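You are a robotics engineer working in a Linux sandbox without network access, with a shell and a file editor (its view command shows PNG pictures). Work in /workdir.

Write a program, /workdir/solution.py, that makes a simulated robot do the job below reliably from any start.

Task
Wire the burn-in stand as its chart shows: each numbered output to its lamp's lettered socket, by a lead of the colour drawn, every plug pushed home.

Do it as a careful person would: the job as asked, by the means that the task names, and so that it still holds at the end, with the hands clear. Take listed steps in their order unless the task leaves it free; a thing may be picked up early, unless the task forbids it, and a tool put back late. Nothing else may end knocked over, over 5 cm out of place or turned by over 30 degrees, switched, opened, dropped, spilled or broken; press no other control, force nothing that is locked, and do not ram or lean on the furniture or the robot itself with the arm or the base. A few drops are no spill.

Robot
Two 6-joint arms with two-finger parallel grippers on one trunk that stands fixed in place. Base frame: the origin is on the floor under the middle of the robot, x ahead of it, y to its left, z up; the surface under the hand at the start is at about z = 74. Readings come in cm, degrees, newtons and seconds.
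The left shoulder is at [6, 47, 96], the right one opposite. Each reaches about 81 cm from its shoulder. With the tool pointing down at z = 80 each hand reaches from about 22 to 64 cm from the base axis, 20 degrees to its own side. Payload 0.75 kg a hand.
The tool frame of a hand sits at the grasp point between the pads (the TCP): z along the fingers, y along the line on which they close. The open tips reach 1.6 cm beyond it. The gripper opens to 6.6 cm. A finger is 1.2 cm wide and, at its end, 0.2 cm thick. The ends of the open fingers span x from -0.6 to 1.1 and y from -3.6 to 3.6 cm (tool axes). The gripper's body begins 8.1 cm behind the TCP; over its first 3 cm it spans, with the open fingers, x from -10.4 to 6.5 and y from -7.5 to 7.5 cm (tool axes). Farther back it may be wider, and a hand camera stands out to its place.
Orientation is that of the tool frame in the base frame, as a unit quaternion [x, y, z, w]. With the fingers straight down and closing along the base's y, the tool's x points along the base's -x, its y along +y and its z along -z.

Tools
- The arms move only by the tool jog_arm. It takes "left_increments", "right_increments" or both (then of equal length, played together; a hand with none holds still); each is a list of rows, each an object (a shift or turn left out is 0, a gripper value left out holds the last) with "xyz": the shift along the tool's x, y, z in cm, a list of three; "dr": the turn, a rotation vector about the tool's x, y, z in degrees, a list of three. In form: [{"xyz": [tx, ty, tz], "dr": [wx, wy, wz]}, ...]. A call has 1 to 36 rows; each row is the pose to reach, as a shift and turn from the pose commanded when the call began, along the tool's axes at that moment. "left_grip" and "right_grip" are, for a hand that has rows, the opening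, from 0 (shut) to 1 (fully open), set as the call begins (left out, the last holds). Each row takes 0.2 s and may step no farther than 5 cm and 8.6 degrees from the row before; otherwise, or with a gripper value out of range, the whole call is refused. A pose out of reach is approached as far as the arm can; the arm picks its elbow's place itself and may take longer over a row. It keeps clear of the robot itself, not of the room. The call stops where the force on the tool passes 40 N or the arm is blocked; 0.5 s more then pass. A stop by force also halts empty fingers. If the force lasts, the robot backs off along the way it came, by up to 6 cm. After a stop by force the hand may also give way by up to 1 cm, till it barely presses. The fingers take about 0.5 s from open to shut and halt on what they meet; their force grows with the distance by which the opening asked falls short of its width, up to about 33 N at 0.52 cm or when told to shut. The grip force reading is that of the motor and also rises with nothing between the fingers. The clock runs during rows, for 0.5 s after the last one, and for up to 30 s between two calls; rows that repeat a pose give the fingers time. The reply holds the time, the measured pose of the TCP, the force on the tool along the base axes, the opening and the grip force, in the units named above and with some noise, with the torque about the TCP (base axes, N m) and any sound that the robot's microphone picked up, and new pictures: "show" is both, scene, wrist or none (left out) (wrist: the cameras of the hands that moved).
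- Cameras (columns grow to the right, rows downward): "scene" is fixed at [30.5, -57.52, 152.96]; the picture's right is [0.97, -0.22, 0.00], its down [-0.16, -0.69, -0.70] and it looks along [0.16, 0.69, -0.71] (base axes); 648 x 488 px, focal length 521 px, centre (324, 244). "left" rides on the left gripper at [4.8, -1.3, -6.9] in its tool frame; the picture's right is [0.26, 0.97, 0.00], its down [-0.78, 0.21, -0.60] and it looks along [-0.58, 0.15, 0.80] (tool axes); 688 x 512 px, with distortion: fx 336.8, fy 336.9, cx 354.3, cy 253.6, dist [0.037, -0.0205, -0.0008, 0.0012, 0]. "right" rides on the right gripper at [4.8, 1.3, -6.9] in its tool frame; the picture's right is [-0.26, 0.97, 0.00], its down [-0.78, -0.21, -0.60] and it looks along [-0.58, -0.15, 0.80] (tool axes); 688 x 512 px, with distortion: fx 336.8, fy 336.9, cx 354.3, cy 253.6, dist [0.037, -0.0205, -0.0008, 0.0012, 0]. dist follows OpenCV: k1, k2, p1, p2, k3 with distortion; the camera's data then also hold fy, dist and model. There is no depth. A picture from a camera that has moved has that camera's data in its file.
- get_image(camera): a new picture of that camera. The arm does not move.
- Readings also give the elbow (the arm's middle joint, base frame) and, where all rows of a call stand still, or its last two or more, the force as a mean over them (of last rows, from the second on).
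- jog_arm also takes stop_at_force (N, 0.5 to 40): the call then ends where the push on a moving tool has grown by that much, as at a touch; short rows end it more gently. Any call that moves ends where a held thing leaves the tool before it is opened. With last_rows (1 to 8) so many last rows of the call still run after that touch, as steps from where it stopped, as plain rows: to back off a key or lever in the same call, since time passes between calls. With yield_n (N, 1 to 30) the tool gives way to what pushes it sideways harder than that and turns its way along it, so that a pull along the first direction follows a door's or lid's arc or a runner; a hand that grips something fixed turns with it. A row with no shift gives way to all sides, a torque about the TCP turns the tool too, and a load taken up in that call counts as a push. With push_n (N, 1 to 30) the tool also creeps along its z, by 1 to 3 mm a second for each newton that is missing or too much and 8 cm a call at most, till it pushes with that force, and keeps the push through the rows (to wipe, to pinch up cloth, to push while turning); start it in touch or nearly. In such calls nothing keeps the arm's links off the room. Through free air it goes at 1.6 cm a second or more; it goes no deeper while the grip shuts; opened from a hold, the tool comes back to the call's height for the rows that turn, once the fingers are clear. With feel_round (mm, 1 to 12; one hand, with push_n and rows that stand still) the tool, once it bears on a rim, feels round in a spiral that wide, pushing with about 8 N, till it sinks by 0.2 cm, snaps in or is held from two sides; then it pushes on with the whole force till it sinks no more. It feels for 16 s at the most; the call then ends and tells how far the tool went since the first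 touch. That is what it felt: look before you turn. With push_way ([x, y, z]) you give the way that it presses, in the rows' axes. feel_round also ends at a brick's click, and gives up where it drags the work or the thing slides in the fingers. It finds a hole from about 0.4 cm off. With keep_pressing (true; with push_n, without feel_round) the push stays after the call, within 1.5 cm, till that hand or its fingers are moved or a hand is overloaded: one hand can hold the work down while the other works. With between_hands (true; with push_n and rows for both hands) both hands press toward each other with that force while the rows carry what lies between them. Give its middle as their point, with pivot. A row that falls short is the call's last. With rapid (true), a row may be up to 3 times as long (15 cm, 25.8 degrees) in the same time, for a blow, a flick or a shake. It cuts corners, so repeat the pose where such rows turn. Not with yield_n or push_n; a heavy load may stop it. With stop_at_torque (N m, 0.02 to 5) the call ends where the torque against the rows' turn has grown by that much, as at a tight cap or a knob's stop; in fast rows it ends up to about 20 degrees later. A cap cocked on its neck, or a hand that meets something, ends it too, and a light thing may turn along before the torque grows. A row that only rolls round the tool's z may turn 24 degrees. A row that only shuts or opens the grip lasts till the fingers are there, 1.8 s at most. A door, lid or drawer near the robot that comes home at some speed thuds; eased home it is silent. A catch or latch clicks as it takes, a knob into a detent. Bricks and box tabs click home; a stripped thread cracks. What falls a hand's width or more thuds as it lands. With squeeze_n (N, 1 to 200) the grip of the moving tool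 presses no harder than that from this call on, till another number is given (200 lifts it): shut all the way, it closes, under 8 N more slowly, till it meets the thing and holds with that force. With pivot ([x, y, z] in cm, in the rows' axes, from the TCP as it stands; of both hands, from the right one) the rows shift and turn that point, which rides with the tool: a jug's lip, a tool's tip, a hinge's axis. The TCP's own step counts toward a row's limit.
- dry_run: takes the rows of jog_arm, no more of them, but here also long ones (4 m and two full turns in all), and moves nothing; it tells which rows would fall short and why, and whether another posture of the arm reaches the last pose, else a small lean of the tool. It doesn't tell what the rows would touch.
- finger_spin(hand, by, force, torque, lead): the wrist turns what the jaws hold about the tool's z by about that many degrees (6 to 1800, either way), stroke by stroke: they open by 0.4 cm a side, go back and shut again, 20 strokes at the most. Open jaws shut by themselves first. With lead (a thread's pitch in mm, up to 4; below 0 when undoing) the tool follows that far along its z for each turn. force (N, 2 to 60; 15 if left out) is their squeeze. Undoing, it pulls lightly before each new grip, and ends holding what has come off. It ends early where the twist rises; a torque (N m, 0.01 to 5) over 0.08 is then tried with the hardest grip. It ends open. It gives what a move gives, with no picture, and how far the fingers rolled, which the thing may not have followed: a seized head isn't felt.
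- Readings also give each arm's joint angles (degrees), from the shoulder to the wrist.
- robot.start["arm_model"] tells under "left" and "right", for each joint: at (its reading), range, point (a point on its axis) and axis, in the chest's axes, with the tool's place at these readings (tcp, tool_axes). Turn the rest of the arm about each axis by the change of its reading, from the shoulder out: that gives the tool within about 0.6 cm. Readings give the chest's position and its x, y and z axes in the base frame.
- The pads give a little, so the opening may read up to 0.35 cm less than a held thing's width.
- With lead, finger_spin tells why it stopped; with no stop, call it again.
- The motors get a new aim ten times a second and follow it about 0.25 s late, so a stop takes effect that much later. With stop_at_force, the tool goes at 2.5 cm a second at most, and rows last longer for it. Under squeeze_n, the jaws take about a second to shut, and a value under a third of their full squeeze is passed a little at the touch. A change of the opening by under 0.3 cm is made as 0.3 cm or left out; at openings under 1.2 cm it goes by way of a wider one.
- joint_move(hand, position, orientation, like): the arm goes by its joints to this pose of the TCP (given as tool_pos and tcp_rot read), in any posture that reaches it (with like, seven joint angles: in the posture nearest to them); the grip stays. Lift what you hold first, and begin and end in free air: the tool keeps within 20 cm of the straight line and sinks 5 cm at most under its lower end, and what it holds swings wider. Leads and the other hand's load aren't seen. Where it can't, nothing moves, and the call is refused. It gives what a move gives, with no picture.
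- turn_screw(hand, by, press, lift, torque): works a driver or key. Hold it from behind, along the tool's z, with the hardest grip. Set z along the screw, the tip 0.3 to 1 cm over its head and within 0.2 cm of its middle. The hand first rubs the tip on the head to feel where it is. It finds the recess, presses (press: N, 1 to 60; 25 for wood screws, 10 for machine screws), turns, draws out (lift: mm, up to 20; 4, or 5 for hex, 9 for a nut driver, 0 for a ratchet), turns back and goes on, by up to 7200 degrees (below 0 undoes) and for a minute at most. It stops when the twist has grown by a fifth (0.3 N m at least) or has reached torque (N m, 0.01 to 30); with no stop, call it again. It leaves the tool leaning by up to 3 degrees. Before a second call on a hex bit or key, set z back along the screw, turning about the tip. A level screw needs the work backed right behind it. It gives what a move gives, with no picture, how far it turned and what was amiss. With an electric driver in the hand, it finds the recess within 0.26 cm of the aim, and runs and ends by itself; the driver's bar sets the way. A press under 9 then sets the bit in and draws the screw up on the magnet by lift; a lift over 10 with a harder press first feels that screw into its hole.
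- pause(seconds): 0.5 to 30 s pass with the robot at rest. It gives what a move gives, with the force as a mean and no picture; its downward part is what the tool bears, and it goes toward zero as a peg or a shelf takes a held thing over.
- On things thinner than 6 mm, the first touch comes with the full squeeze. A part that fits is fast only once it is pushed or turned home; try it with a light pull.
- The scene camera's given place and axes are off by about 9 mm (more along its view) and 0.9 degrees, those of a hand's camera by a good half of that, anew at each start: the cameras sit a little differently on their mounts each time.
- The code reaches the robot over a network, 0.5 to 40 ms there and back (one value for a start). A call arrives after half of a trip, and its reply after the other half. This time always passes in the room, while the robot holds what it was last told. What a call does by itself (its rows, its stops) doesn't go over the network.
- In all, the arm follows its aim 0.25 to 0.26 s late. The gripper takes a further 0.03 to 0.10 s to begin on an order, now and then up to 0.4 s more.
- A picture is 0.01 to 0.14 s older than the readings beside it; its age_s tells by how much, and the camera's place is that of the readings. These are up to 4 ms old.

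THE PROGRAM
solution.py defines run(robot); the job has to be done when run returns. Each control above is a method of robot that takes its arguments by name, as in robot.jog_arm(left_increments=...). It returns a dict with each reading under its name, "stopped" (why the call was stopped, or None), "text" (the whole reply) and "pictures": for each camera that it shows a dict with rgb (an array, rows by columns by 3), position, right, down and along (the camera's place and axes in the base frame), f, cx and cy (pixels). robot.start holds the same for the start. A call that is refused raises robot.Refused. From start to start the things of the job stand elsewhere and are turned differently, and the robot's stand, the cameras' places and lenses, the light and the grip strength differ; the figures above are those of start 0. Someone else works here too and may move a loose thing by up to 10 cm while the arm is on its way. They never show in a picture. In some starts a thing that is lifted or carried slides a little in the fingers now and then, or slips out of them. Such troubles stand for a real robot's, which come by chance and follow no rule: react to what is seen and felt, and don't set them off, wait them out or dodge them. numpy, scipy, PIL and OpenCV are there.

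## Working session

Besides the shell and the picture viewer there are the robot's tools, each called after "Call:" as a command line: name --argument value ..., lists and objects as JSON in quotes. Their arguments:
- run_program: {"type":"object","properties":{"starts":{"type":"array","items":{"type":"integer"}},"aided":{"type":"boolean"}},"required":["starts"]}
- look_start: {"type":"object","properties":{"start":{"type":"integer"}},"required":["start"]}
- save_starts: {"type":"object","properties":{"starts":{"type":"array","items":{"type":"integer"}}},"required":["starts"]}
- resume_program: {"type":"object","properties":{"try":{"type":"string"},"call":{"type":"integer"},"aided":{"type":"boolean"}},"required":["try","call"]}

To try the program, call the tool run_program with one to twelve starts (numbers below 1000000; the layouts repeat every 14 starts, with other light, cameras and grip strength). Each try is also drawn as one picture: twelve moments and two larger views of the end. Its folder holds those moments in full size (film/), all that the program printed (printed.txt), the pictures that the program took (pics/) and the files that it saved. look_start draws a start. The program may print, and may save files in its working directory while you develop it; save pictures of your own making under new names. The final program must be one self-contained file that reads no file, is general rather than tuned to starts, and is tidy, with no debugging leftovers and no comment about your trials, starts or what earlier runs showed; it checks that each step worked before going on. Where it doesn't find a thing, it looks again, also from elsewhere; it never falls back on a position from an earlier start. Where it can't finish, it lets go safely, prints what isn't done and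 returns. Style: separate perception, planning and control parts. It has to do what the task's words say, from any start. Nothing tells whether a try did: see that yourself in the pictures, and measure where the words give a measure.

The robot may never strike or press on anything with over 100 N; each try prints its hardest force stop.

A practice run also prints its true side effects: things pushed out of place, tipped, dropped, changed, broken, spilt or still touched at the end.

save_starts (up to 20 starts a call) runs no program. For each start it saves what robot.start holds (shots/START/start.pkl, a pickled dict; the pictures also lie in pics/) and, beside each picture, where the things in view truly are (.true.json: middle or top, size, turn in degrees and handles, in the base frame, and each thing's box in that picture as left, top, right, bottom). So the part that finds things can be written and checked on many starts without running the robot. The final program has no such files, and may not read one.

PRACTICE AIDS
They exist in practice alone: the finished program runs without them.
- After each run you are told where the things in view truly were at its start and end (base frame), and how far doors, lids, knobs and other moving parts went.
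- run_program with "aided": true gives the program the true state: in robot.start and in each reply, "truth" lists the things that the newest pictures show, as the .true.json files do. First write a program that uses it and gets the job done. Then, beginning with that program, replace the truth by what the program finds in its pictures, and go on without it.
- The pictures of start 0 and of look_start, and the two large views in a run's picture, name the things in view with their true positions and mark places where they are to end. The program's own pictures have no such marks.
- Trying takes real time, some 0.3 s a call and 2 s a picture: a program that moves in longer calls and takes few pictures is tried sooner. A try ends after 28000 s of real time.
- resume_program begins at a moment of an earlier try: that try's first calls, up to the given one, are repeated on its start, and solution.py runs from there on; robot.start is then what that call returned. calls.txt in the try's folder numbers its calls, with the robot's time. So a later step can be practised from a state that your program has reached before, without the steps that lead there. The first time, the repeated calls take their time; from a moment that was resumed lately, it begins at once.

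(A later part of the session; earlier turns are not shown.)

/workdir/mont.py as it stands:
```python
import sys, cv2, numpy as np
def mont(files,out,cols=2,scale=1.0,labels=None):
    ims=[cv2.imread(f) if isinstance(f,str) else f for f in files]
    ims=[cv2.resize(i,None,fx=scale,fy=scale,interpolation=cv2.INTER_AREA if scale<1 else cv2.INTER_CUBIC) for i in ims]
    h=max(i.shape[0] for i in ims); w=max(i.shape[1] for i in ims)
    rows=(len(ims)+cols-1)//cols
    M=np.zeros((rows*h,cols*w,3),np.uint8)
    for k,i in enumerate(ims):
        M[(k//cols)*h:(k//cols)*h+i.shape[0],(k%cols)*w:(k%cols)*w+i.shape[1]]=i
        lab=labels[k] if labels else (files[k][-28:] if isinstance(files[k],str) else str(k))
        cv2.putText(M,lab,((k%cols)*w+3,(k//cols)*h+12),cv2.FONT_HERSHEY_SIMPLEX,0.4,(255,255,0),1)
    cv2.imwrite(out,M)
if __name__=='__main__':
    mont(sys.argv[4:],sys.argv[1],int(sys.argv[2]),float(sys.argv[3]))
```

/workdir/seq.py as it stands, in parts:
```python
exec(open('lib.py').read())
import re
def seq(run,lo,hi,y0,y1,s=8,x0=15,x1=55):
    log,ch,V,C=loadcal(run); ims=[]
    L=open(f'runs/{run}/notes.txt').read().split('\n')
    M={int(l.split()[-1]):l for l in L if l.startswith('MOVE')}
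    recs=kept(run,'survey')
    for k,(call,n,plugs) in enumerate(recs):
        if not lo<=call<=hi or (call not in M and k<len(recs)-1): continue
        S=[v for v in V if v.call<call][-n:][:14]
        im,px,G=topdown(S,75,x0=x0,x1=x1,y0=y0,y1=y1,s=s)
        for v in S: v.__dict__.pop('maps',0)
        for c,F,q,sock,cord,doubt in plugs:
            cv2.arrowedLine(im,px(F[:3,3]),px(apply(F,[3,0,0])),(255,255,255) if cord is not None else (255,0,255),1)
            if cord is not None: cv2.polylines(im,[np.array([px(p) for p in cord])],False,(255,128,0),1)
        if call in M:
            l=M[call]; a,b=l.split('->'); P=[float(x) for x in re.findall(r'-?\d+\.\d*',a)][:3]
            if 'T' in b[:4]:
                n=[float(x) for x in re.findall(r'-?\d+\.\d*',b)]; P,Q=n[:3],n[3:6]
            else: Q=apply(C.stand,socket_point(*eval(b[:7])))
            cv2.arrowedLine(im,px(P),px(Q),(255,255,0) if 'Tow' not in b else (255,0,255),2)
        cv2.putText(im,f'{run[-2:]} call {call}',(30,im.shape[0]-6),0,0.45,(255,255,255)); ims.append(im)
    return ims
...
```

Call:
run_program --starts '[21,17,29,30,32,33,36,38,39,41]' --aided true

```text
start 21: the program ran to its end; ended at 6229 s after 1975 calls; force stops 0; side effects: none; picture: runs/014_start21/film.png
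truly, at the start (base frame, cm): red lead middle [29.3, 23.5, 74.4]; red plug middle [38.4, 20.7, 74.6], turned -122.0 degrees; red plug middle [36.0, 16.6, 74.7], turned -124.0 degrees; yellow lead middle [32.7, 33.5, 74.3]; yellow plug middle [42.2, 32.8, 74.6], turned -108.0 degrees; yellow plug middle [40.7, 28.4, 74.6], turned -108.0 degrees; yellow lead middle [28.3, -22.3, 74.3]; yellow plug middle [36.5, -17.4, 74.6], turned -73.0 degrees; yellow plug middle [37.8, -21.8, 74.6], turned -73.0 degrees; red lead middle [32.5, 44.7, 74.3]; red plug middle [42.1, 44.8, 74.6], turned -103.0 degrees; red plug middle [41.0, 40.3, 74.6], turned -103.0 degrees; yellow lead middle [34.0, 16.0, 74.3]; yellow plug middle [43.4, 15.1, 74.6], turned -112.0 degrees; yellow plug middle [41.9, 10.7, 74.6], turned -110.0 degrees; red lead middle [31.5, 5.1, 74.3]
truly, at the end (base frame, cm): red lead middle [49.4, 0.2, 80.9]; red plug middle [49.0, 10.7, 77.0], turned -87.0 degrees; red plug middle [55.1, -7.2, 82.9], turned 89.0 degrees; yellow lead middle [45.2, 36.4, 77.3]; yellow plug middle [55.1, 37.8, 82.8], turned -91.0 degrees; yellow plug middle [49.2, 28.8, 77.0], turned -91.0 degrees; yellow lead middle [45.1, -17.6, 77.6]; yellow plug middle [55.2, -16.2, 82.8], turned -91.0 degrees; yellow plug middle [49.2, -25.2, 77.0], turned -90.0 degrees; red lead middle [46.1, 25.4, 77.6]; red plug middle [49.0, 37.4, 77.0], turned 100.0 degrees; red plug middle [55.1, 19.7, 82.6], turned -90.0 degrees; yellow lead middle [45.6, 24.7, 78.1]; yellow plug middle [55.1, 28.7, 82.8], turned -90.0 degrees; yellow plug middle [49.1, 19.7, 77.1], turned -89.0 degrees; red lead middle [44.9, 0.2, 77.6]

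start 17: the program ran to its end; ended at 3157 s after 1010 calls; force stops 0; side effects: burn yellow lead4 is still touched; picture: runs/014_start17/film.png
truly, at the start (base frame, cm): red lead middle [33.3, 16.0, 74.4]; red plug middle [40.4, 22.3, 74.6], turned -63.0 degrees; red plug middle [42.6, 18.3, 74.6], turned -62.0 degrees; yellow lead middle [29.1, 33.6, 74.3]; yellow plug middle [38.3, 31.4, 74.6], turned -117.0 degrees; yellow plug middle [36.2, 27.3, 74.6], turned -117.0 degrees; yellow lead middle [30.5, -16.2, 74.5]; yellow plug middle [40.0, -15.9, 74.6], turned -104.0 degrees; yellow plug middle [38.8, -21.2, 74.8], turned -109.0 degrees; red lead middle [26.6, 42.1, 74.3]; red plug middle [36.2, 41.8, 74.6], turned -106.0 degrees; red plug middle [34.9, 37.4, 74.6], turned -106.0 degrees; yellow lead middle [33.1, 11.9, 74.4]; yellow plug middle [42.3, 13.7, 74.7], turned -94.0 degrees; yellow plug middle [42.3, 9.1, 74.6], turned -93.0 degrees; red lead middle [27.5, -0.9, 74.5]
truly, at the end (base frame, cm): red lead middle [45.0, -0.4, 79.3]; red plug middle [49.1, 10.6, 77.0], turned -86.0 degrees; red plug middle [55.2, -7.2, 82.8], turned -92.0 degrees; yellow lead middle [45.1, 36.4, 77.6]; yellow plug middle [55.1, 37.8, 82.8], turned -92.0 degrees; yellow plug middle [49.2, 28.8, 77.0], turned -90.0 degrees; yellow lead middle [45.2, -17.8, 77.5]; yellow plug middle [55.1, -16.3, 82.8], turned -90.0 degrees; yellow plug middle [49.1, -25.3, 77.0], turned -90.0 degrees; red lead middle [44.7, 27.5, 79.1]; red plug middle [49.2, 37.7, 77.0], turned -89.0 degrees; red plug middle [55.2, 19.8, 82.8], turned -90.0 degrees; yellow lead middle [29.0, -42.8, 96.3]; yellow plug middle [28.7, -42.7, 86.4], turned 87.0 degrees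; yellow plug middle [28.8, -42.7, 90.3], turned 0.0 degrees; red lead middle [45.5, -2.0, 80.4]
Not done: the yellow lead from output 3 to socket B.
Not done: the red lead from output 4 to socket F.

start 29: the program ran to its end; ended at 2390 s after 852 calls; force stops 0; side effects: none; picture: runs/014_start29/film.png
truly, at the start (base frame, cm): red lead middle [31.7, 24.8, 74.3]; red plug middle [41.5, 23.3, 74.6], turned -127.0 degrees; red plug middle [38.7, 19.6, 74.6], turned -127.0 degrees; yellow lead middle [28.9, 30.2, 74.3]; yellow plug middle [38.3, 32.1, 74.6], turned -93.0 degrees; yellow plug middle [38.1, 27.5, 74.6], turned -92.0 degrees; yellow lead middle [32.8, -20.6, 74.3]; yellow plug middle [41.8, -17.2, 74.6], turned -83.0 degrees; yellow plug middle [42.3, -21.8, 74.6], turned -83.0 degrees; red lead middle [37.5, 45.6, 74.3]; red plug middle [46.9, 44.3, 74.6], turned -112.0 degrees; red plug middle [45.2, 40.0, 74.6], turned -112.0 degrees; yellow lead middle [28.6, 14.1, 74.3]; yellow plug middle [38.0, 15.4, 74.6], turned -96.0 degrees; yellow plug middle [37.5, 10.8, 74.6], turned -96.0 degrees; red lead middle [36.1, 6.8, 74.3]
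truly, at the end (base frame, cm): red lead middle [45.0, 0.2, 78.8]; red plug middle [49.2, 10.8, 77.0], turned -90.0 degrees; red plug middle [55.2, -7.2, 82.8], turned -91.0 degrees; yellow lead middle [45.0, 36.6, 77.9]; yellow plug middle [55.1, 37.8, 82.8], turned -91.0 degrees; yellow plug middle [49.2, 28.8, 77.0], turned -91.0 degrees; yellow lead middle [45.1, -17.7, 77.5]; yellow plug middle [55.2, -16.2, 82.8], turned -91.0 degrees; yellow plug middle [49.2, -25.2, 77.0], turned -90.0 degrees; red lead middle [44.7, 27.6, 79.2]; red plug middle [49.1, 37.8, 77.0], turned -90.0 degrees; red plug middle [55.2, 19.7, 82.8], turned -89.0 degrees; yellow lead middle [44.1, 26.5, 78.5]; yellow plug middle [55.1, 28.8, 82.8], turned -89.0 degrees; yellow plug middle [49.2, 19.7, 77.0], turned -89.0 degrees; red lead middle [44.9, 0.3, 77.5]

start 30: the program ran to its end; ended at 3545 s after 1224 calls; force stops 0; side effects: none; picture: runs/014_start30/film.png
truly, at the start (base frame, cm): red lead middle [27.9, 20.6, 74.6]; red plug middle [37.5, 20.4, 74.8], turned -103.0 degrees; red plug middle [36.0, 15.8, 74.6], turned -107.0 degrees; yellow lead middle [34.3, 26.0, 74.4]; yellow plug middle [42.5, 31.1, 74.6], turned -70.0 degrees; yellow plug middle [43.6, 26.6, 74.6], turned -72.0 degrees; yellow lead middle [32.7, -21.8, 74.3]; yellow plug middle [40.7, -16.9, 74.6], turned -73.0 degrees; yellow plug middle [42.3, -21.2, 74.6], turned -77.0 degrees; red plug middle [35.1, 40.3, 74.6], turned -65.0 degrees; red plug middle [37.1, 36.2, 74.6], turned -65.0 degrees; yellow lead middle [36.2, 20.3, 74.4]; yellow plug middle [45.4, 21.4, 74.7], turned -99.0 degrees; yellow plug middle [45.4, 16.8, 74.6], turned -98.0 degrees; red lead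 middle [36.3, 12.0, 74.3]; red plug middle [46.0, 12.8, 74.6], turned -103.0 degrees
truly, at the end (base frame, cm): red lead middle [45.3, 0.0, 78.1]; red plug middle [49.2, 10.7, 77.0], turned -89.0 degrees; red plug middle [55.2, -7.2, 82.8], turned -90.0 degrees; yellow lead middle [45.2, 33.8, 77.8]; yellow plug middle [55.1, 37.7, 82.8], turned -89.0 degrees; yellow plug middle [49.1, 28.7, 77.0], turned -88.0 degrees; yellow lead middle [43.9, -18.7, 78.9]; yellow plug middle [55.2, -16.2, 82.8], turned -90.0 degrees; yellow plug middle [49.1, -25.3, 77.0], turned -89.0 degrees; red lead middle [44.8, 27.6, 79.8]; red plug middle [49.2, 37.7, 77.0], turned -89.0 degrees; red plug middle [55.2, 19.8, 82.8], turned -90.0 degrees; yellow lead middle [45.3, 25.7, 77.3]; yellow plug middle [55.2, 28.7, 82.8], turned -90.0 degrees; yellow plug middle [49.1, 19.8, 77.0], turned -90.0 degrees; red lead middle [44.8, -0.1, 77.5]

start 32: the program ran to its end; ended at 2829 s after 962 calls; force stops 0; side effects: none; picture: runs/014_start32/film.png
truly, at the start (base frame, cm): red lead middle [28.1, 23.9, 74.3]; red plug middle [37.6, 23.2, 74.6], turned -108.0 degrees; red plug middle [36.2, 18.9, 74.6], turned -108.0 degrees; yellow lead middle [33.3, 29.8, 74.3]; yellow plug middle [41.9, 34.0, 74.6], turned -78.0 degrees; yellow plug middle [42.8, 29.5, 74.6], turned -78.0 degrees; yellow lead middle [32.0, -18.5, 74.3]; yellow plug middle [41.1, -15.7, 74.6], turned -87.0 degrees; yellow plug middle [41.3, -20.3, 74.6], turned -87.0 degrees; red lead middle [34.6, 37.2, 74.3]; red plug middle [42.3, 42.8, 74.6], turned -68.0 degrees; red plug middle [44.0, 38.5, 74.6], turned -68.0 degrees; yellow lead middle [35.9, 9.3, 74.3]; yellow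 plug middle [44.2, 13.3, 74.6], turned -73.0 degrees; yellow plug middle [45.6, 8.9, 74.6], turned -73.0 degrees; red lead middle [27.7, 4.2, 74.4]
truly, at the end (base frame, cm): red lead middle [45.1, 0.2, 78.0]; red plug middle [49.2, 10.7, 77.0], turned -89.0 degrees; red plug middle [55.2, -7.2, 82.8], turned -91.0 degrees; yellow lead middle [44.9, 36.3, 77.7]; yellow plug middle [55.2, 37.8, 82.8], turned -91.0 degrees; yellow plug middle [49.2, 28.8, 77.0], turned -90.0 degrees; yellow lead middle [45.1, -17.7, 77.5]; yellow plug middle [55.2, -16.2, 82.8], turned -91.0 degrees; yellow plug middle [49.2, -25.2, 77.0], turned -90.0 degrees; red lead middle [44.8, 27.4, 78.8]; red plug middle [49.2, 37.7, 77.0], turned -89.0 degrees; red plug middle [55.2, 19.7, 82.8], turned -89.0 degrees; yellow lead middle [44.4, 27.3, 79.5]; yellow plug middle [55.2, 28.7, 82.8], turned -89.0 degrees; yellow plug middle [49.2, 19.7, 77.0], turned -89.0 degrees; red lead middle [44.8, 0.1, 77.6]

start 33: the program ran to its end; ended at 2347 s after 835 calls; force stops 0; side effects: none; picture: runs/014_start33/film.png
truly, at the start (base frame, cm): red lead middle [26.0, 19.7, 74.3]; red plug middle [35.5, 21.1, 74.6], turned -96.0 degrees; red plug middle [35.0, 16.5, 74.6], turned -96.0 degrees; yellow lead middle [30.4, 30.8, 75.6]; yellow plug middle [39.1, 32.2, 74.6], turned -109.0 degrees; yellow plug middle [37.6, 27.8, 74.6], turned -109.0 degrees; yellow lead middle [35.7, -17.1, 74.3]; yellow plug middle [44.9, -14.7, 74.6], turned -90.0 degrees; yellow plug middle [45.0, -19.3, 74.6], turned -90.0 degrees; red lead middle [23.7, 32.9, 74.3]; red plug middle [30.2, 39.8, 74.6], turned -57.0 degrees; red plug middle [32.7, 36.0, 74.7], turned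 -58.0 degrees; yellow lead middle [27.9, 8.3, 74.3]; yellow plug middle [36.5, 12.4, 74.6], turned -79.0 degrees; yellow plug middle [37.4, 7.9, 74.6], turned -79.0 degrees; red lead middle [36.5, 6.0, 74.3]
truly, at the end (base frame, cm): red lead middle [44.9, 0.0, 77.6]; red plug middle [55.2, 1.8, 82.8], turned -90.0 degrees; red plug middle [49.2, -7.2, 77.0], turned -90.0 degrees; yellow lead middle [46.1, 34.9, 78.7]; yellow plug middle [55.2, 37.8, 82.8], turned -90.0 degrees; yellow plug middle [49.2, 28.8, 77.0], turned -90.0 degrees; yellow lead middle [45.1, -17.7, 77.4]; yellow plug middle [55.2, -16.2, 82.8], turned -91.0 degrees; yellow plug middle [49.2, -25.2, 77.0], turned -90.0 degrees; red lead middle [45.0, 27.4, 78.5]; red plug middle [49.2, 37.7, 77.0], turned -89.0 degrees; red plug middle [55.2, 19.8, 82.8], turned -91.0 degrees; yellow lead middle [43.9, 26.5, 79.2]; yellow plug middle [55.2, 28.7, 82.8], turned -89.0 degrees; yellow plug middle [49.2, 19.8, 77.0], turned -90.0 degrees; red lead middle [45.4, -0.2, 78.9]

start 36: the program ran to its end; ended at 2676 s after 922 calls; force stops 0; side effects: none; picture: runs/014_start36/film.png
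truly, at the start (base frame, cm): red lead middle [29.5, -3.1, 74.3]; red plug middle [36.9, 2.8, 74.6], turned -65.0 degrees; red plug middle [38.8, -1.3, 74.6], turned -65.0 degrees; yellow lead middle [36.6, 8.2, 74.3]; yellow plug middle [44.3, 13.8, 74.6], turned -68.0 degrees; yellow plug middle [46.0, 9.5, 74.6], turned -68.0 degrees; yellow lead middle [27.4, -40.5, 74.4]; yellow plug middle [35.5, -35.7, 74.6], turned -70.0 degrees; yellow plug middle [36.3, -38.1, 74.6], turned -62.0 degrees; red lead middle [34.9, 22.2, 74.3]; red plug middle [44.0, 25.1, 74.6], turned -86.0 degrees; red plug middle [44.3, 20.5, 74.6], turned -86.0 degrees; yellow lead middle [32.2, -9.3, 74.3]; yellow plug middle [41.3, -6.5, 74.6], turned -87.0 degrees; yellow plug middle [41.5, -11.1, 74.6], turned -87.0 degrees; red lead middle [36.9, -18.6, 74.3]
truly, at the end (base frame, cm): red lead middle [45.0, -19.8, 78.6]; red plug middle [49.2, -9.3, 77.0], turned 70.0 degrees; red plug middle [55.2, -27.3, 82.8], turned -90.0 degrees; yellow lead middle [44.8, 16.3, 77.8]; yellow plug middle [55.2, 17.8, 82.8], turned -92.0 degrees; yellow plug middle [49.2, 8.8, 77.0], turned -90.0 degrees; yellow lead middle [46.7, -40.1, 81.0]; yellow plug middle [49.2, -45.3, 77.1], turned 67.0 degrees; yellow plug middle [55.2, -36.2, 82.8], turned 90.0 degrees; red lead middle [44.9, 7.5, 78.6]; red plug middle [49.2, 17.7, 77.0], turned -89.0 degrees; red plug middle [55.2, -0.2, 82.8], turned -92.0 degrees; yellow lead middle [43.9, 6.5, 79.1]; yellow plug middle [55.1, 8.7, 82.8], turned -90.0 degrees; yellow plug middle [49.2, -0.3, 77.0], turned -89.0 degrees; red lead middle [45.1, -19.6, 77.6]

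start 38: the program ran to its end; ended at 2480 s after 883 calls; force stops 0; side effects: none; picture: runs/014_start38/film.png
truly, at the start (base frame, cm): red lead middle [31.0, 19.9, 74.3]; red plug middle [39.9, 23.4, 74.6], turned -82.0 degrees; red plug middle [40.5, 18.9, 74.6], turned -82.0 degrees; yellow lead middle [31.0, 33.7, 74.3]; yellow plug middle [40.5, 33.1, 74.6], turned -108.0 degrees; yellow plug middle [39.1, 28.7, 74.6], turned -108.0 degrees; yellow lead middle [26.7, -14.9, 74.3]; yellow plug middle [36.1, -16.5, 74.6], turned -114.0 degrees; yellow plug middle [34.2, -20.7, 74.6], turned -114.0 degrees; red lead middle [29.2, 43.7, 74.3]; red plug middle [38.8, 43.6, 74.6], turned -105.0 degrees; red plug middle [37.6, 39.2, 74.6], turned -105.0 degrees; yellow lead middle [34.2, 9.6, 74.3]; yellow plug middle [43.1, 12.9, 74.6], turned -84.0 degrees; yellow plug middle [43.6, 8.3, 74.6], turned -84.0 degrees; red lead middle [29.1, -1.2, 74.3]
truly, at the end (base frame, cm): red lead middle [44.8, 0.5, 78.9]; red plug middle [49.2, 10.7, 77.0], turned -90.0 degrees; red plug middle [55.2, -7.3, 82.8], turned -89.0 degrees; yellow lead middle [44.9, 36.4, 77.7]; yellow plug middle [55.1, 37.8, 82.8], turned -92.0 degrees; yellow plug middle [49.2, 28.8, 77.0], turned -91.0 degrees; yellow lead middle [45.2, -17.7, 77.5]; yellow plug middle [55.1, -16.2, 82.8], turned -91.0 degrees; yellow plug middle [49.2, -25.2, 77.0], turned -90.0 degrees; red lead middle [44.7, 27.5, 79.2]; red plug middle [49.2, 37.7, 77.0], turned -90.0 degrees; red plug middle [55.2, 19.7, 82.8], turned -90.0 degrees; yellow lead middle [44.5, 27.0, 78.2]; yellow plug middle [55.1, 28.7, 82.8], turned -90.0 degrees; yellow plug middle [49.2, 19.8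, 77.0], turned -90.0 degrees; red lead middle [44.8, 0.3, 77.8]

start 39: the program ran to its end; ended at 2285 s after 842 calls; force stops 0; side effects: none; picture: runs/014_start39/film.png
truly, at the start (base frame, cm): red lead middle [32.1, -0.3, 74.3]; red plug middle [41.4, 1.7, 74.6], turned -92.0 degrees; red plug middle [41.2, -2.9, 74.6], turned -92.0 degrees; yellow lead middle [36.1, 14.3, 74.3]; yellow plug middle [45.6, 12.8, 74.6], turned -116.0 degrees; yellow plug middle [43.6, 8.7, 74.6], turned -116.0 degrees; yellow lead middle [27.7, -43.3, 74.3]; yellow plug middle [34.2, -36.4, 74.6], turned -58.0 degrees; yellow plug middle [36.7, -40.3, 74.6], turned -58.0 degrees; red lead middle [28.4, 23.4, 74.3]; red plug middle [37.8, 22.4, 74.6], turned -110.0 degrees; red plug middle [36.3, 18.1, 74.6], turned -110.0 degrees; yellow lead middle [34.3, -6.6, 74.3]; yellow plug middle [43.9, -7.0, 74.6], turned -106.0 degrees; yellow plug middle [42.6, -11.4, 74.6], turned -106.0 degrees; red lead middle [30.1, -16.2, 74.3]
truly, at the end (base frame, cm): red lead middle [44.9, -19.6, 78.8]; red plug middle [49.2, -9.2, 77.0], turned -90.0 degrees; red plug middle [55.1, -27.3, 82.8], turned -89.0 degrees; yellow lead middle [44.7, 16.2, 77.8]; yellow plug middle [55.2, 17.8, 82.8], turned -92.0 degrees; yellow plug middle [49.2, 8.8, 77.0], turned -90.0 degrees; yellow lead middle [46.4, -37.1, 77.2]; yellow plug middle [55.1, -36.2, 82.8], turned -91.0 degrees; yellow plug middle [49.2, -45.3, 77.0], turned -90.0 degrees; red lead middle [44.7, 7.4, 79.2]; red plug middle [49.2, 17.7, 77.0], turned -89.0 degrees; red plug middle [55.2, -0.2, 82.8], turned -90.0 degrees; yellow lead middle [44.3, 7.1, 79.9]; yellow plug middle [55.2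, 8.7, 82.8], turned -89.0 degrees; yellow plug middle [49.2, -0.2, 77.0], turned -90.0 degrees; red lead middle [44.9, -19.8, 77.6]

start 41: the program ran to its end; ended at 2335 s after 842 calls; force stops 1, the hardest at 40 N; side effects: none; picture: runs/014_start41/film.png
truly, at the start (base frame, cm): red lead middle [33.8, 13.2, 74.3]; red plug middle [43.3, 12.3, 74.6], turned -110.0 degrees; red plug middle [41.8, 8.0, 74.6], turned -110.0 degrees; yellow lead middle [26.0, 24.3, 74.3]; yellow plug middle [35.1, 21.7, 74.6], turned -120.0 degrees; yellow plug middle [32.8, 17.7, 74.6], turned -120.0 degrees; yellow lead middle [35.3, -30.2, 74.3]; yellow plug middle [43.3, -25.0, 74.6], turned -71.0 degrees; yellow plug middle [44.8, -29.4, 74.6], turned -71.0 degrees; red lead middle [35.6, 38.2, 74.3]; red plug middle [45.0, 39.1, 74.6], turned -99.0 degrees; red plug middle [44.4, 34.6, 74.6], turned -99.0 degrees; yellow lead middle [28.5, 3.3, 74.4]; yellow plug middle [38.0, 2.5, 74.6], turned -109.0 degrees; yellow plug middle [36.5, -1.9, 74.7], turned -109.0 degrees; red lead middle [36.0, -2.3, 74.3]
truly, at the end (base frame, cm): red lead middle [44.8, -9.6, 78.9]; red plug middle [49.2, 0.7, 77.0], turned -90.0 degrees; red plug middle [55.2, -17.3, 82.8], turned -90.0 degrees; yellow lead middle [44.9, 26.4, 77.7]; yellow plug middle [55.1, 27.8, 82.8], turned -93.0 degrees; yellow plug middle [49.1, 18.8, 77.0], turned -90.0 degrees; yellow lead middle [46.3, -27.1, 77.3]; yellow plug middle [55.2, -26.2, 82.8], turned -90.0 degrees; yellow plug middle [49.2, -35.2, 77.0], turned -91.0 degrees; red lead middle [44.8, 17.8, 78.6]; red plug middle [49.1, 27.7, 77.1], turned -90.0 degrees; red plug middle [55.2, 9.8, 82.8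], turned -91.0 degrees; yellow lead middle [44.5, 17.4, 79.4]; yellow plug middle [55.2, 18.7, 82.8], turned -90.0 degrees; yellow plug middle [49.2, 9.7, 77.0], turned 122.0 degrees; red lead middle [45.0, -9.7, 77.5]
```

```bash
cd /workdir; python3 short.py 014_start17 | cut -c1-200 | tail -22; echo; python3 short.py 014_start21 -q | cut -c1-120 | tail -62
```

```text
74 L10 y(40,34,0.0) h34 (1, 0) l l28 r0 g0 c0.0 | 14 1 of 1 r42 r38 y34 r23 r19c y14c y9 r5 r2 y-6 y-10 y-16 y-21 r-27c r-30
113 L54 r(36,2,-0.1) h9 (0, 5) r l28 r0 g0 c0.0 | 14 2 of 2 r42 r38 r23 r19c y14c y9 r5 r2 y-6 y-10 y-16 y-21 r-27c r-30
149 L54 r(36,4,0.0) h102 (1, 4) r l35 r12 g0 c1.2 | 14 3 of 3 r42 r38 r23 r19c y14c y9 r4 y-6c y-10c y-16 y-21 r-27c r-30
202 L43 y(39,-6,0.1) h-1 (1, 3) l l35 r0 g0 c0.4 | 28 4 of 4 r42 r38 r23 r19c y14c y9 y-6 y-10 y-16 y-21 r-27c r-30 [((0, 5), 34, ''), ((1, 4), 34, '')]
254 L43 y(39,-9,0.1) h-101 (0, 4) l l28 r0 g0 c0.3 | 28 5 of 5 r42 r38 r23 r19c y14c y9 y-9 y-16 y-21 r-27c r-30 [((0, 5), 34, ''), ((1, 4), 34, '')]
310 L76 y(39,-21,0.2) h-17 (0, 7) r l28 r0 g6 c1.2 | 28 6 of 6 r42 r38 r23 r19c y14c y9T y-16 y-21 r-27c r-30 [((0, 5), 38, ''), ((1, 4), 38, '')] [('proud', (1, 3), (0.14))]
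352 L76 y(41,-16,-0.0) h42 (1, 6) r l22 r0 g0 c1.2 | 14 7 of 7 r42 r38 r23 r19c y14c y9T y-16 r-27c r-30c
395 L67 r(44,-27,0.0) h-37 TOW 38,-22>30,-22 h-34 r l8 r0 gcord c5.0 | 14 8 of 8 r42 r38 r23 r19c y14c y9T r-27 r-30 [((0, 5), 38, 'P'), ((1, 4), 38, 'P')]
422 L67 r(37,-25,-0.0) h-27 (0, 6) r l28 r0 g0 c0.0 | 14 8 of 8 r42 r38 r23 r19c y14c y9T r-25 r-29 [((0, 5), 38, 'P'), ((1, 4), 38, 'P')]
459 L67 r(39,-28,-0.1) h-54 (1, 7) r l28 r0 g0 c0.0 | 14 9 of 9 r42 r38 r23 r19c y14c y9T r-28 [((0, 5), 38, 'P'), ((1, 4), 38, 'P')]
497 L35 r(42,19,-0.0) h27 REL 39,-7 h-30 l l28 r0 g0 c3.0 | 14 10 of 10 r42 r38 r23 r19c y14c y9T [((0, 5), 38, 'P'), ((1, 4), 38, 'P')]
524 L02 r(35,38,0.0) h-17 REL 42,20 h0 l l-0 r0 g0 c4.1 | 14 10 of 10 r42 r38 r14 y7T y3c r-7c [((0, 5), 37, 'P'), ((1, 4), 37, 'P')] [('proud', (1, 3), (0.19))]
552 L02 r(37,40,0.1) h71 (0, 0) l l22 r0 g3 c1.9 | 14 10 of 10 r40 r20 r14 y7T y3c r-7c [((0, 5), 38, 'P'), ((1, 4), 38, 'P')]
590 L02 r(43,21,0.0) h-48 (1, 2) l l22 r0 g0 c0.6 | 14 11 of 11 r21 r14 y7T y3c r-7c [((0, 5), 38, 'P'), ((1, 4), 38, 'P')]
632 L35 r(34,14,0.2) h61 (0, 3) l l28 r0 g0 c0.0 | 14 12 of 12 r14 y7T y3c r-7c [((0, 5), 37, 'P'), ((1, 4), 37, 'P')] [('proud', (1, 3), (0.14))]
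669 L35 r(38,-4,0.3) h-62 (1, 5) r l22 r0 g0 c0.4 | 14 13 of 13 y8Tc y4c r-4c [((0, 5), 38, 'P'), ((1, 4), 38, 'P')]
724 L21 y(43,7,0.1) h65 TOW 38,-3>32,-14 h-99 r Fl0 r0 gcord c12.2 | 28 14 of 14 y7T?31 y0TV?31 [((0, 5), 37, 'P'), ((1, 4), 37, 'P')]
765 L21 y(39,-9,0.9) h176 TOW 44,-9>31,-9 h-62 r l8 r0 gcord c15.3 | 28 14 of 14 y-9?36 y-10V?36 [((0, 5), 38, 'P'), ((1, 4), 38, 'P')] [('proud', (1, 5), (0.18))]
836 L35 r(55,-7,8.1) h0 (1, 5) r l28 r0 g0 c0.0 | 28 14 of 14 [((0, 5), 38, 'P'), ((1, 4), 38, 'P')] [('proud', (1, 5), (0.21))]
   SETBACK something is in the way of the fingers 842
872 L35 r(55,-7,8.1) h0 (1, 5) r l28 r0 g2 c1.4 | 28 14 of 14 [((0, 5), 39, 'P'), ((1, 4), 39, 'P')] [('proud', (1, 5), (0.29))]
S 1010 28 14 of 14 [((0, 5), 36, 'P'), ((1, 4), 36, 'P'), ((0, 6), 12, 'P'), ((1, 7), 12, 'P')] [('proud', (1, 5), (0.15))]

724 L02 r(36,21,0.0) h5 (0, 0) l l22 r0 g5 c2.8
783 L43 y(39,-9,0.1) h16 TOW 33,-10>29,-10 h7 r l8 r0 gcord c6.5
825 L43 y(36,-10,-0.0) h4 REL 43,8 h30 r l38 r0 g0 c5.4
867 L43 y(40,-10,0.1) h-47 (0, 4) l l28 r0 g0 c0.0
919 L43 y(43,8,-0.0) h32 (1, 3) l l28 r0 g3 c0.6
970 L35 r(45,26,1.8) h56 REL 37,-5 h-30 l l28 r0 g0 c15.0
   SETBACK something is in the way of the fingers 980
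1010 L35 r(46,26,0.5) h32 TOW 38,15>32,3 h106 l l8 r0 gcord c11.5
1051 L35 r(37,16,0.5) h163 REL 34,-3 h0 l Fl-0 r0 g0 c6.5
1095 L35 r(34,-1,0.3) h-2 REL 37,2 h30 l l28 r0 g1 c7.7
1137 L35 r(44,23,3.6) h70 TOW 37,8>30,4 h41 l l8 r0 gcord c11.0
1163 L35 r(42,15,0.3) h41 (0, 3) l l28 r0 g0 c1.0
1210 L35 r(35,-1,0.3) h88 TOW 34,-4>30,-4 h-77 l l8 r0 gcord c14.2
   SETBACK the fingers did not close on the cord alone 1221
1236 L35 r(35,-1,0.1) h90 (1, 5) r l28 r0 g0 c16.0
   STOPPED 1247 stopped in row 20 (right hand): the force on the tool changed by as much as was asked; the commanded pos
   SETBACK the arm was stopped on its way 1250
1266 L35 r(44,-10,0.1) h-2 TOW 41,-9>37,-9 h-161 r l8 r0 gcord c15.7
   SETBACK the fingers did not close on the cord alone 1278
1309 L35 r(44,-10,0.0) h1 (1, 5) r l28 r0 g2 c16.4
   SETBACK the fingers did not close on the plug alone 1320
1350 L35 r(44,-10,0.0) h1 (1, 5) r l28 r0 g0 c18.0
   SETBACK the fingers did not close on the plug alone 1361
1376 L35 r(44,-10,0.0) h6 (1, 5) r l28 r0 g5 c19.0
   SETBACK the fingers did not close on the plug alone 1388
1403 L35 r(44,-10,0.0) h14 TOW 43,-9>35,-4 h-139 r Fl0 r0 gcord c17.5
1430 L35 r(37,-5,0.3) h38 (1, 5) r l28 r0 g2 c16.5
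   STOPPED 1441 stopped in row 19 (right hand): the force on the tool changed by as much as was asked; the commanded pos
   SETBACK the arm was stopped on its way 1444
1460 L35 r(44,-9,0.1) h18 (1, 5) r l28 r0 g3 c20.6
   STOPPED 1471 stopped in row 19 (right hand): the force on the tool changed by as much as was asked; the commanded pos
   SETBACK the arm was stopped on its way 1474
1505 L35 r(43,-10,-0.0) h-2 (1, 5) r l28 r0 g3 c19.6
   SETBACK the plug has slid in the fingers 1519
1534 L35 r(44,-10,0.0) h4 (1, 5) r l28 r0 g3 c20.6
   STOPPED 1545 stopped in row 18 (right hand): the force on the tool changed by as much as was asked; the commanded pos
   SETBACK the arm was stopped on its way 1548
1564 L35 r(44,-10,-0.0) h-4 (1, 5) r l28 r0 g3 c20.6
   STOPPED 1575 stopped in row 19 (right hand): the force on the tool changed by as much as was asked; the commanded pos
   SETBACK the arm was stopped on its way 1578
1594 L35 r(43,-10,-0.0) h5 (1, 5) r l28 r0 g3 c19.6
   SETBACK the fingers did not close on the plug alone 1606
1621 L35 r(43,-10,-0.0) h17 (1, 5) r l35 r0 g1 c20.7
   SETBACK the fingers did not close on the plug alone 1633
1648 L35 r(43,-10,-0.0) h25 (1, 5) r l28 r0 g8 c20.3
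   SETBACK the fingers did not close on the plug alone 1660
1675 L35 r(43,-10,0.0) h25 (1, 5) r l28 r0 g6 c23.2
   SETBACK the fingers did not close on the plug alone 1687
1702 L43 y(50,1,2.4) h0 (0, 4) l l28 r0 g0 c4.0
1735 L35 r(43,-10,0.0) h30 TOW 40,-11>36,-11 h-51 r l8 r0 gcord c17.6
   SETBACK the fingers did not close on the cord alone 1745
1760 L35 r(44,-9,0.1) h30 TOW 41,-9>36,-6 h-167 r l8 r0 gcord c21.2
1789 L35 r(40,-6,0.3) h69 (1, 5) r l28 r0 g0 c16.0
   SETBACK the plug has slid in the fingers 1803
1818 L35 r(43,-10,0.3) h1 (1, 5) r l35 r0 g4 c23.4
   SETBACK the fingers did not close on the plug alone 1830
1845 L35 r(43,-9,0.2) h14 TOW 42,-7>35,-3 h-83 r Fl0 r0 gcord c23.9
   SETBACK the fingers did not close on the cord alone 1856
1886 L35 r(43,-9,0.2) h17 TOW 40,-10>36,-10 h-160 r l8 r0 gcord c26.1
   SETBACK something is in the way of the fingers 1893
1923 L35 r(43,-9,0.2) h14 (1, 5) r l28 r0 g11 c26.2
S 1975 28 16 of 16 [((1, 1), 37, 'P'), ((0, 2), 37, 'P'), ((0, 3), 35, ''), ((1, 5), 35, '')]
```

View /workdir/runs/014_start17/film.png

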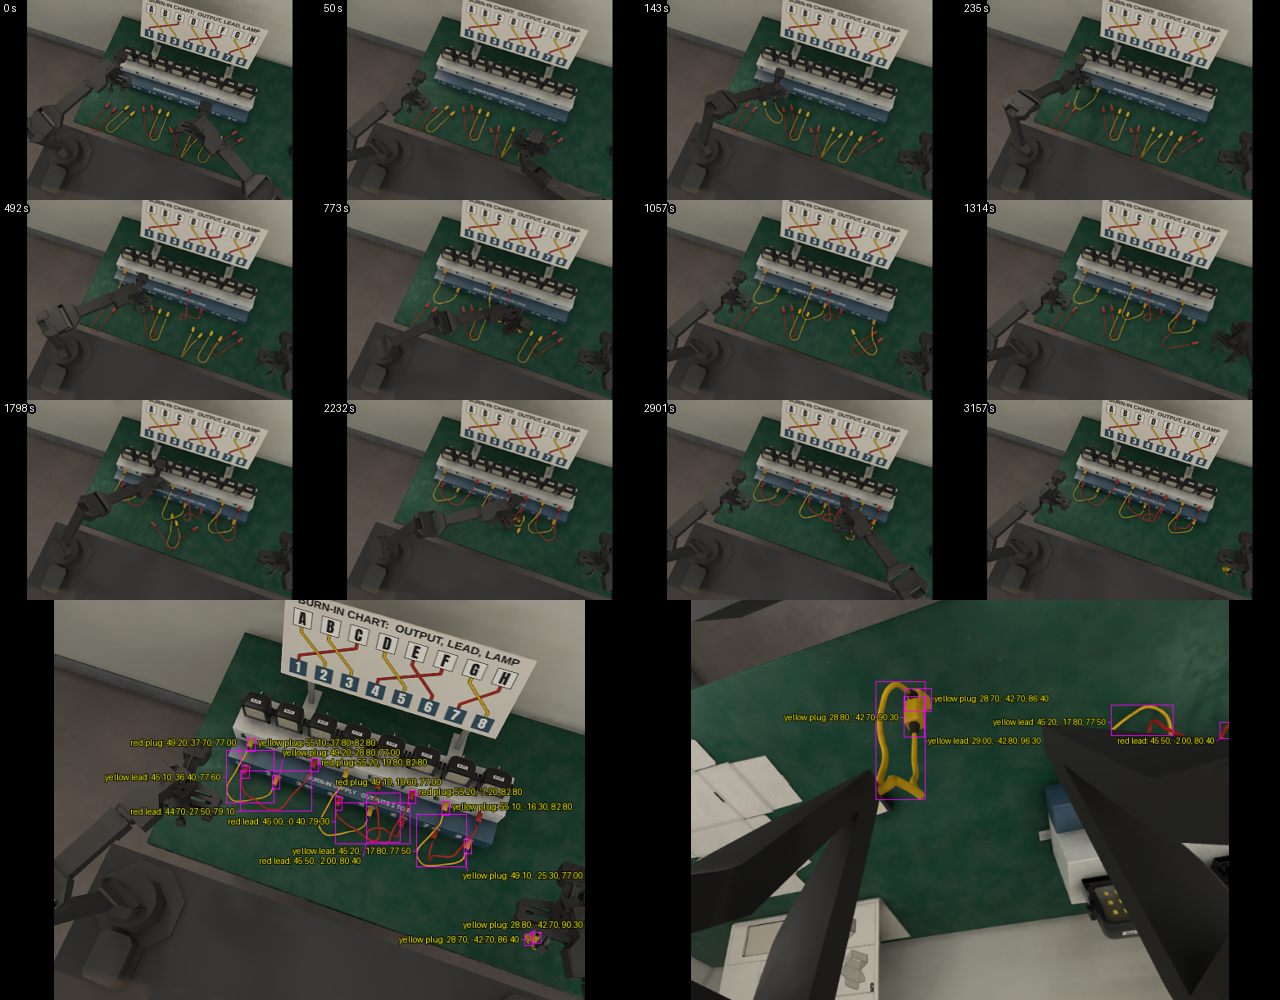

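```bash
cd /workdir; cat > an45.py <<'EOF'
import sys
src=open('seq.py').read().replace("if not lo<=call<=hi or","if call not in CALLS or")
CALLS=eval(sys.argv[1]); sys.argv=['seq.py',sys.argv[2],sys.argv[3],'0','9999']+sys.argv[4:]
src=src.replace("exec(open('lib.py').read())","exec(open('lib.py').read())\nWANT=lambda i:any(c-36<i<c for c in CALLS)").replace('s=8,','s=11,').replace('x0=15','x0=19')
exec(src)
EOF
python3 an45.py "(38,202,310,497,524,632,669,724,765)" 3 014_start17 -22 30
```

```text
(no output)
```

View /workdir/tmp/m.png

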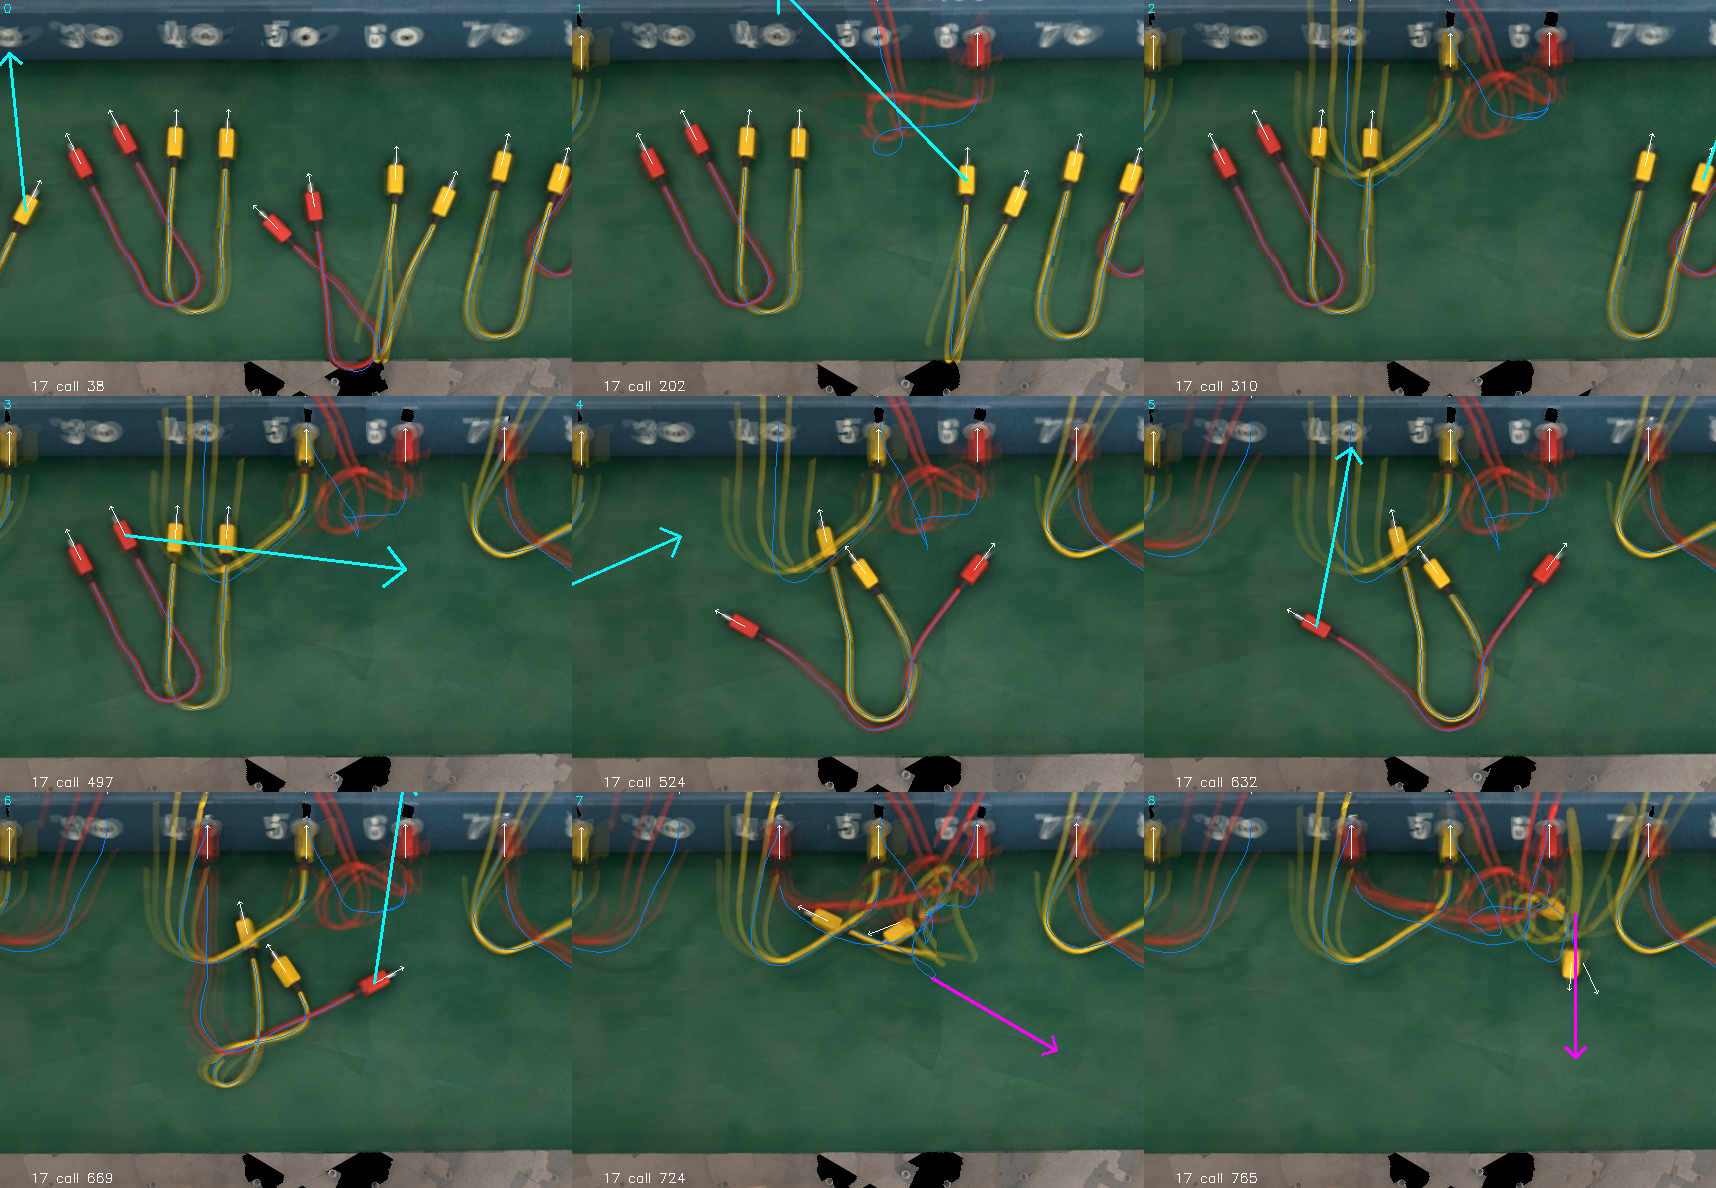

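```bash
cd /workdir; for r in runs/01[234]_*; do echo "$(basename $r) moves $(grep -c ^MOVE $r/notes.txt) tows $(grep -c "^MOVE.*Tow" $r/notes.txt) setb $(grep -c ^SETBACK $r/notes.txt) $(grep -m1 ^survey $r/notes.txt | sed 's/.*loose//; s/\[.*//')"; done; python3 short.py 014_start21 -q | cut -c1-120 | sed -n 10,21p; python3 an45.py "(446,486,528,571,615,658,724,970,1010,1051,1137,1163,1210,1266,1975)" 3 014_start21 -20 46
```

```text
012_start10 moves 24 tows 3 setb 0   r43 r39 y33 y28 r23 r19 y13 y8 r2 r-2 y-7 y-12 y-17 y-21 r-34 r-38 
012_start11 moves 27 tows 6 setb 4   r23 r18 y13 y9 r2 r-3 y-7 y-11 r-18 r-22 y-27 y-32 y-36 y-40 r-51 r-55 
012_start12 moves 26 tows 7 setb 5   r39 r35 y29c y24c r19 r15 y8 y3 r-3c r-7c y-11 y-16 y-20 y-24 r-30 r-35 
012_start13 moves 37 tows 5 setb 14   r39 r34 y21 y17 r12 r8 y2 y-2 r-4c r-8 y-15 y-19 y-25 y-30 r-39 r-43 
012_start2 moves 29 tows 8 setb 4   r41 r37 y32 y27c y22cc r21 y17 r16 r13 r9 y-4 y-8 y-16c y-21c r-27 r-30 
012_start3 moves 26 tows 3 setb 2   r42 r38 y32 y28 r22 r18c y14c y9 r5 r1 y-6 y-11 y-16 y-21 r-27c r-31 
012_start4 moves 24 tows 4 setb 2   r43 r39 y34 y30 r23 r19 y13 y9 r5?103 y2c r1?103 y-3c y-16 y-20 r-30 r-34 
012_start7 moves 27 tows 5 setb 3   r44 r40 y32 y28 r20 r16 y14c y10 r5 r1 y-6 y-10 y-18 y-22 r-29 r-34 
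012_start8 moves 27 tows 7 setb 2   r25 r20 y13 y9 r3 r-2 y-7 y-11 r-18 r-22 y-26 y-30 y-36c y-38 r-46c r-50 
012_start9 moves 16 tows 0 setb 0   r43 r39 y29 y25 r18?139 r14?139 y9?133 y4?133 r-1?inf r-5?inf y-10 y-14 y-21 y-25 r-35 r-40 
013_start15 moves 24 tows 4 setb 0   r44 r40 y32 y27 r23 r20 y15 y11 r7 r2 y-5 y-10 y-17 y-22 r-27 r-31 
013_start17 moves 36 tows 9 setb 1   r42 r38 y32 y28 r23 r19c y14c y9 r5 r1 y-6 y-10 y-16 y-21 r-27c r-30 
013_start19 moves 21 tows 3 setb 0   r40 r36 y32 y28 r21 r16 y12 r10 y8 r5 y-1 y-6 y-15 y-20 r-34 r-38 
013_start20 moves 24 tows 5 setb 0   r32 r29 y17 y12 r8c r4 y-0 y-4 r-11 r-15c y-21c y-25 y-32 y-37c r-41c r-44 
013_start21 moves 60 tows 6 setb 32   r44 r40 y32 y28 r20 r16 y15c y10 r6 r1 y-5 y-10 y-18 y-22 r-29 r-33 
013_start23 moves 22 tows 2 setb 0   r44 r39 y29 y25 r19 r14 y9 y4 r-1 r-5 y-10 y-14 y-21 y-25 r-35 r-40 
013_start25 moves 18 tows 0 setb 0   r23 r18 y13 y9 r2 r-3 y-7 y-11 r-18 r-22 y-27 y-32 y-36 y-40 r-51 r-55 
013_start26 moves 22 tows 5 setb 0   r39 r35 y29c y24c r19 r15 y8 y3 r-3c r-7c y-11 y-16 y-20 y-24 r-31 r-35 
013_start27 moves 20 tows 1 setb 0   r39 r34 y21 y17 r12 r8 y2 y-2 r-4c r-8 y-15 y-19 y-25 y-30 r-39 r-43 
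013_start28 moves 22 tows 2 setb 0   r44 r40 y31 y26 r21 r17 y15 y11 r4 r-0 y-6c y-10c y-15 y-20 r-20 r-25 
014_start17 moves 21 tows 3 setb 1   r42 r38 y32 y28 r23 r19c y14c y9 r5 r1 y-6 y-10 y-16 y-21 r-27c r-30 
014_start21 moves 51 tows 12 setb 23   r44 r40 y32 y28 r20 r16 y15c y10 r6 r1 y-5 y-10 y-18 y-22 r-29 r-33 
014_start29 moves 23 tows 3 setb 0   r44 r40 y32 y27 r23 r20 y15 y11 r7 r2 y-5 y-10 y-17 y-22 r-27 r-31 
014_start30 moves 35 tows 10 setb 5   r41 r37 y32 y27c y22cc r21 y17 r16 r13 r9 y-3 y-8 y-16c y-21c r-27 r-30 
014_start32 moves 25 tows 5 setb 0   r43 r38 y34 y29 r23 r19 y13 y9 r5 y2c r1 y-3c y-16 y-20 r-30 r-34 
014_start33 moves 22 tows 3 setb 0   r40 r36 y32 y28 r21 r16 y12 r10 y8c r6 y-1 y-6 y-15 y-19 r-34 r-38 
014_start36 moves 24 tows 4 setb 0   r25 r20 y14 y9 r3 r-2 y-7 y-11 r-18 r-22 y-26 y-30 y-36 y-38 r-46c r-50 
014_start38 moves 24 tows 3 setb 1   r43 r39 y33 y28 r23 r19 y13 y8 r2 r-3 y-7 y-12 y-17 y-21 r-34 r-38 
014_start39 moves 22 tows 1 setb 0   r23 r18 y13 y9 r2 r-3 y-7 y-11 r-18 r-22 y-27 y-32 y-36 y-40 r-51 r-55 
014_start41 moves 22 tows 2 setb 1   r39 r34 y22 y18 r12 r8 y2 y-2 r-4c r-8 y-14 y-19 y-25 y-30 r-38 r-42 
346 L21 y(44,15,0.0) h-22 (1, 1) l l28 r0 g0 c0.0
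397 L21 y(43,10,0.0) h-64 (0, 2) l l28 r0 g0 c0.0
448 L02 r(42,40,0.1) h-15 TOW 35,42>29,42 h-14 l l-10 r0 gcord c5.0
489 L43 y(44,-5,-0.1) h-20 TOW 37,-3>32,-11 h-20 r l8 r0 gcord c5.0
531 L02 r(36,40,0.2) h-10 REL 34,22 h-30 l l-0 r0 g0 c5.1
574 L02 r(41,42,0.2) h40 (0, 0) l l22 r0 g0 c1.2
   SETBACK the plug can't be pushed home as it is held 588
618 L02 r(34,22,0.2) h-59 (1, 2) l l28 r0 g0 c0.3
680 L02 r(43,36,0.3) h66 (0, 0) l l22 r0 g0 c1.5
   SETBACK the plug can't be pushed home as it is held 694
724 L02 r(36,21,0.0) h5 (0, 0) l l22 r0 g5 c2.8
783 L43 y(39,-9,0.1) h16 TOW 33,-10>29,-10 h7 r l8 r0 gcord c6.5
```

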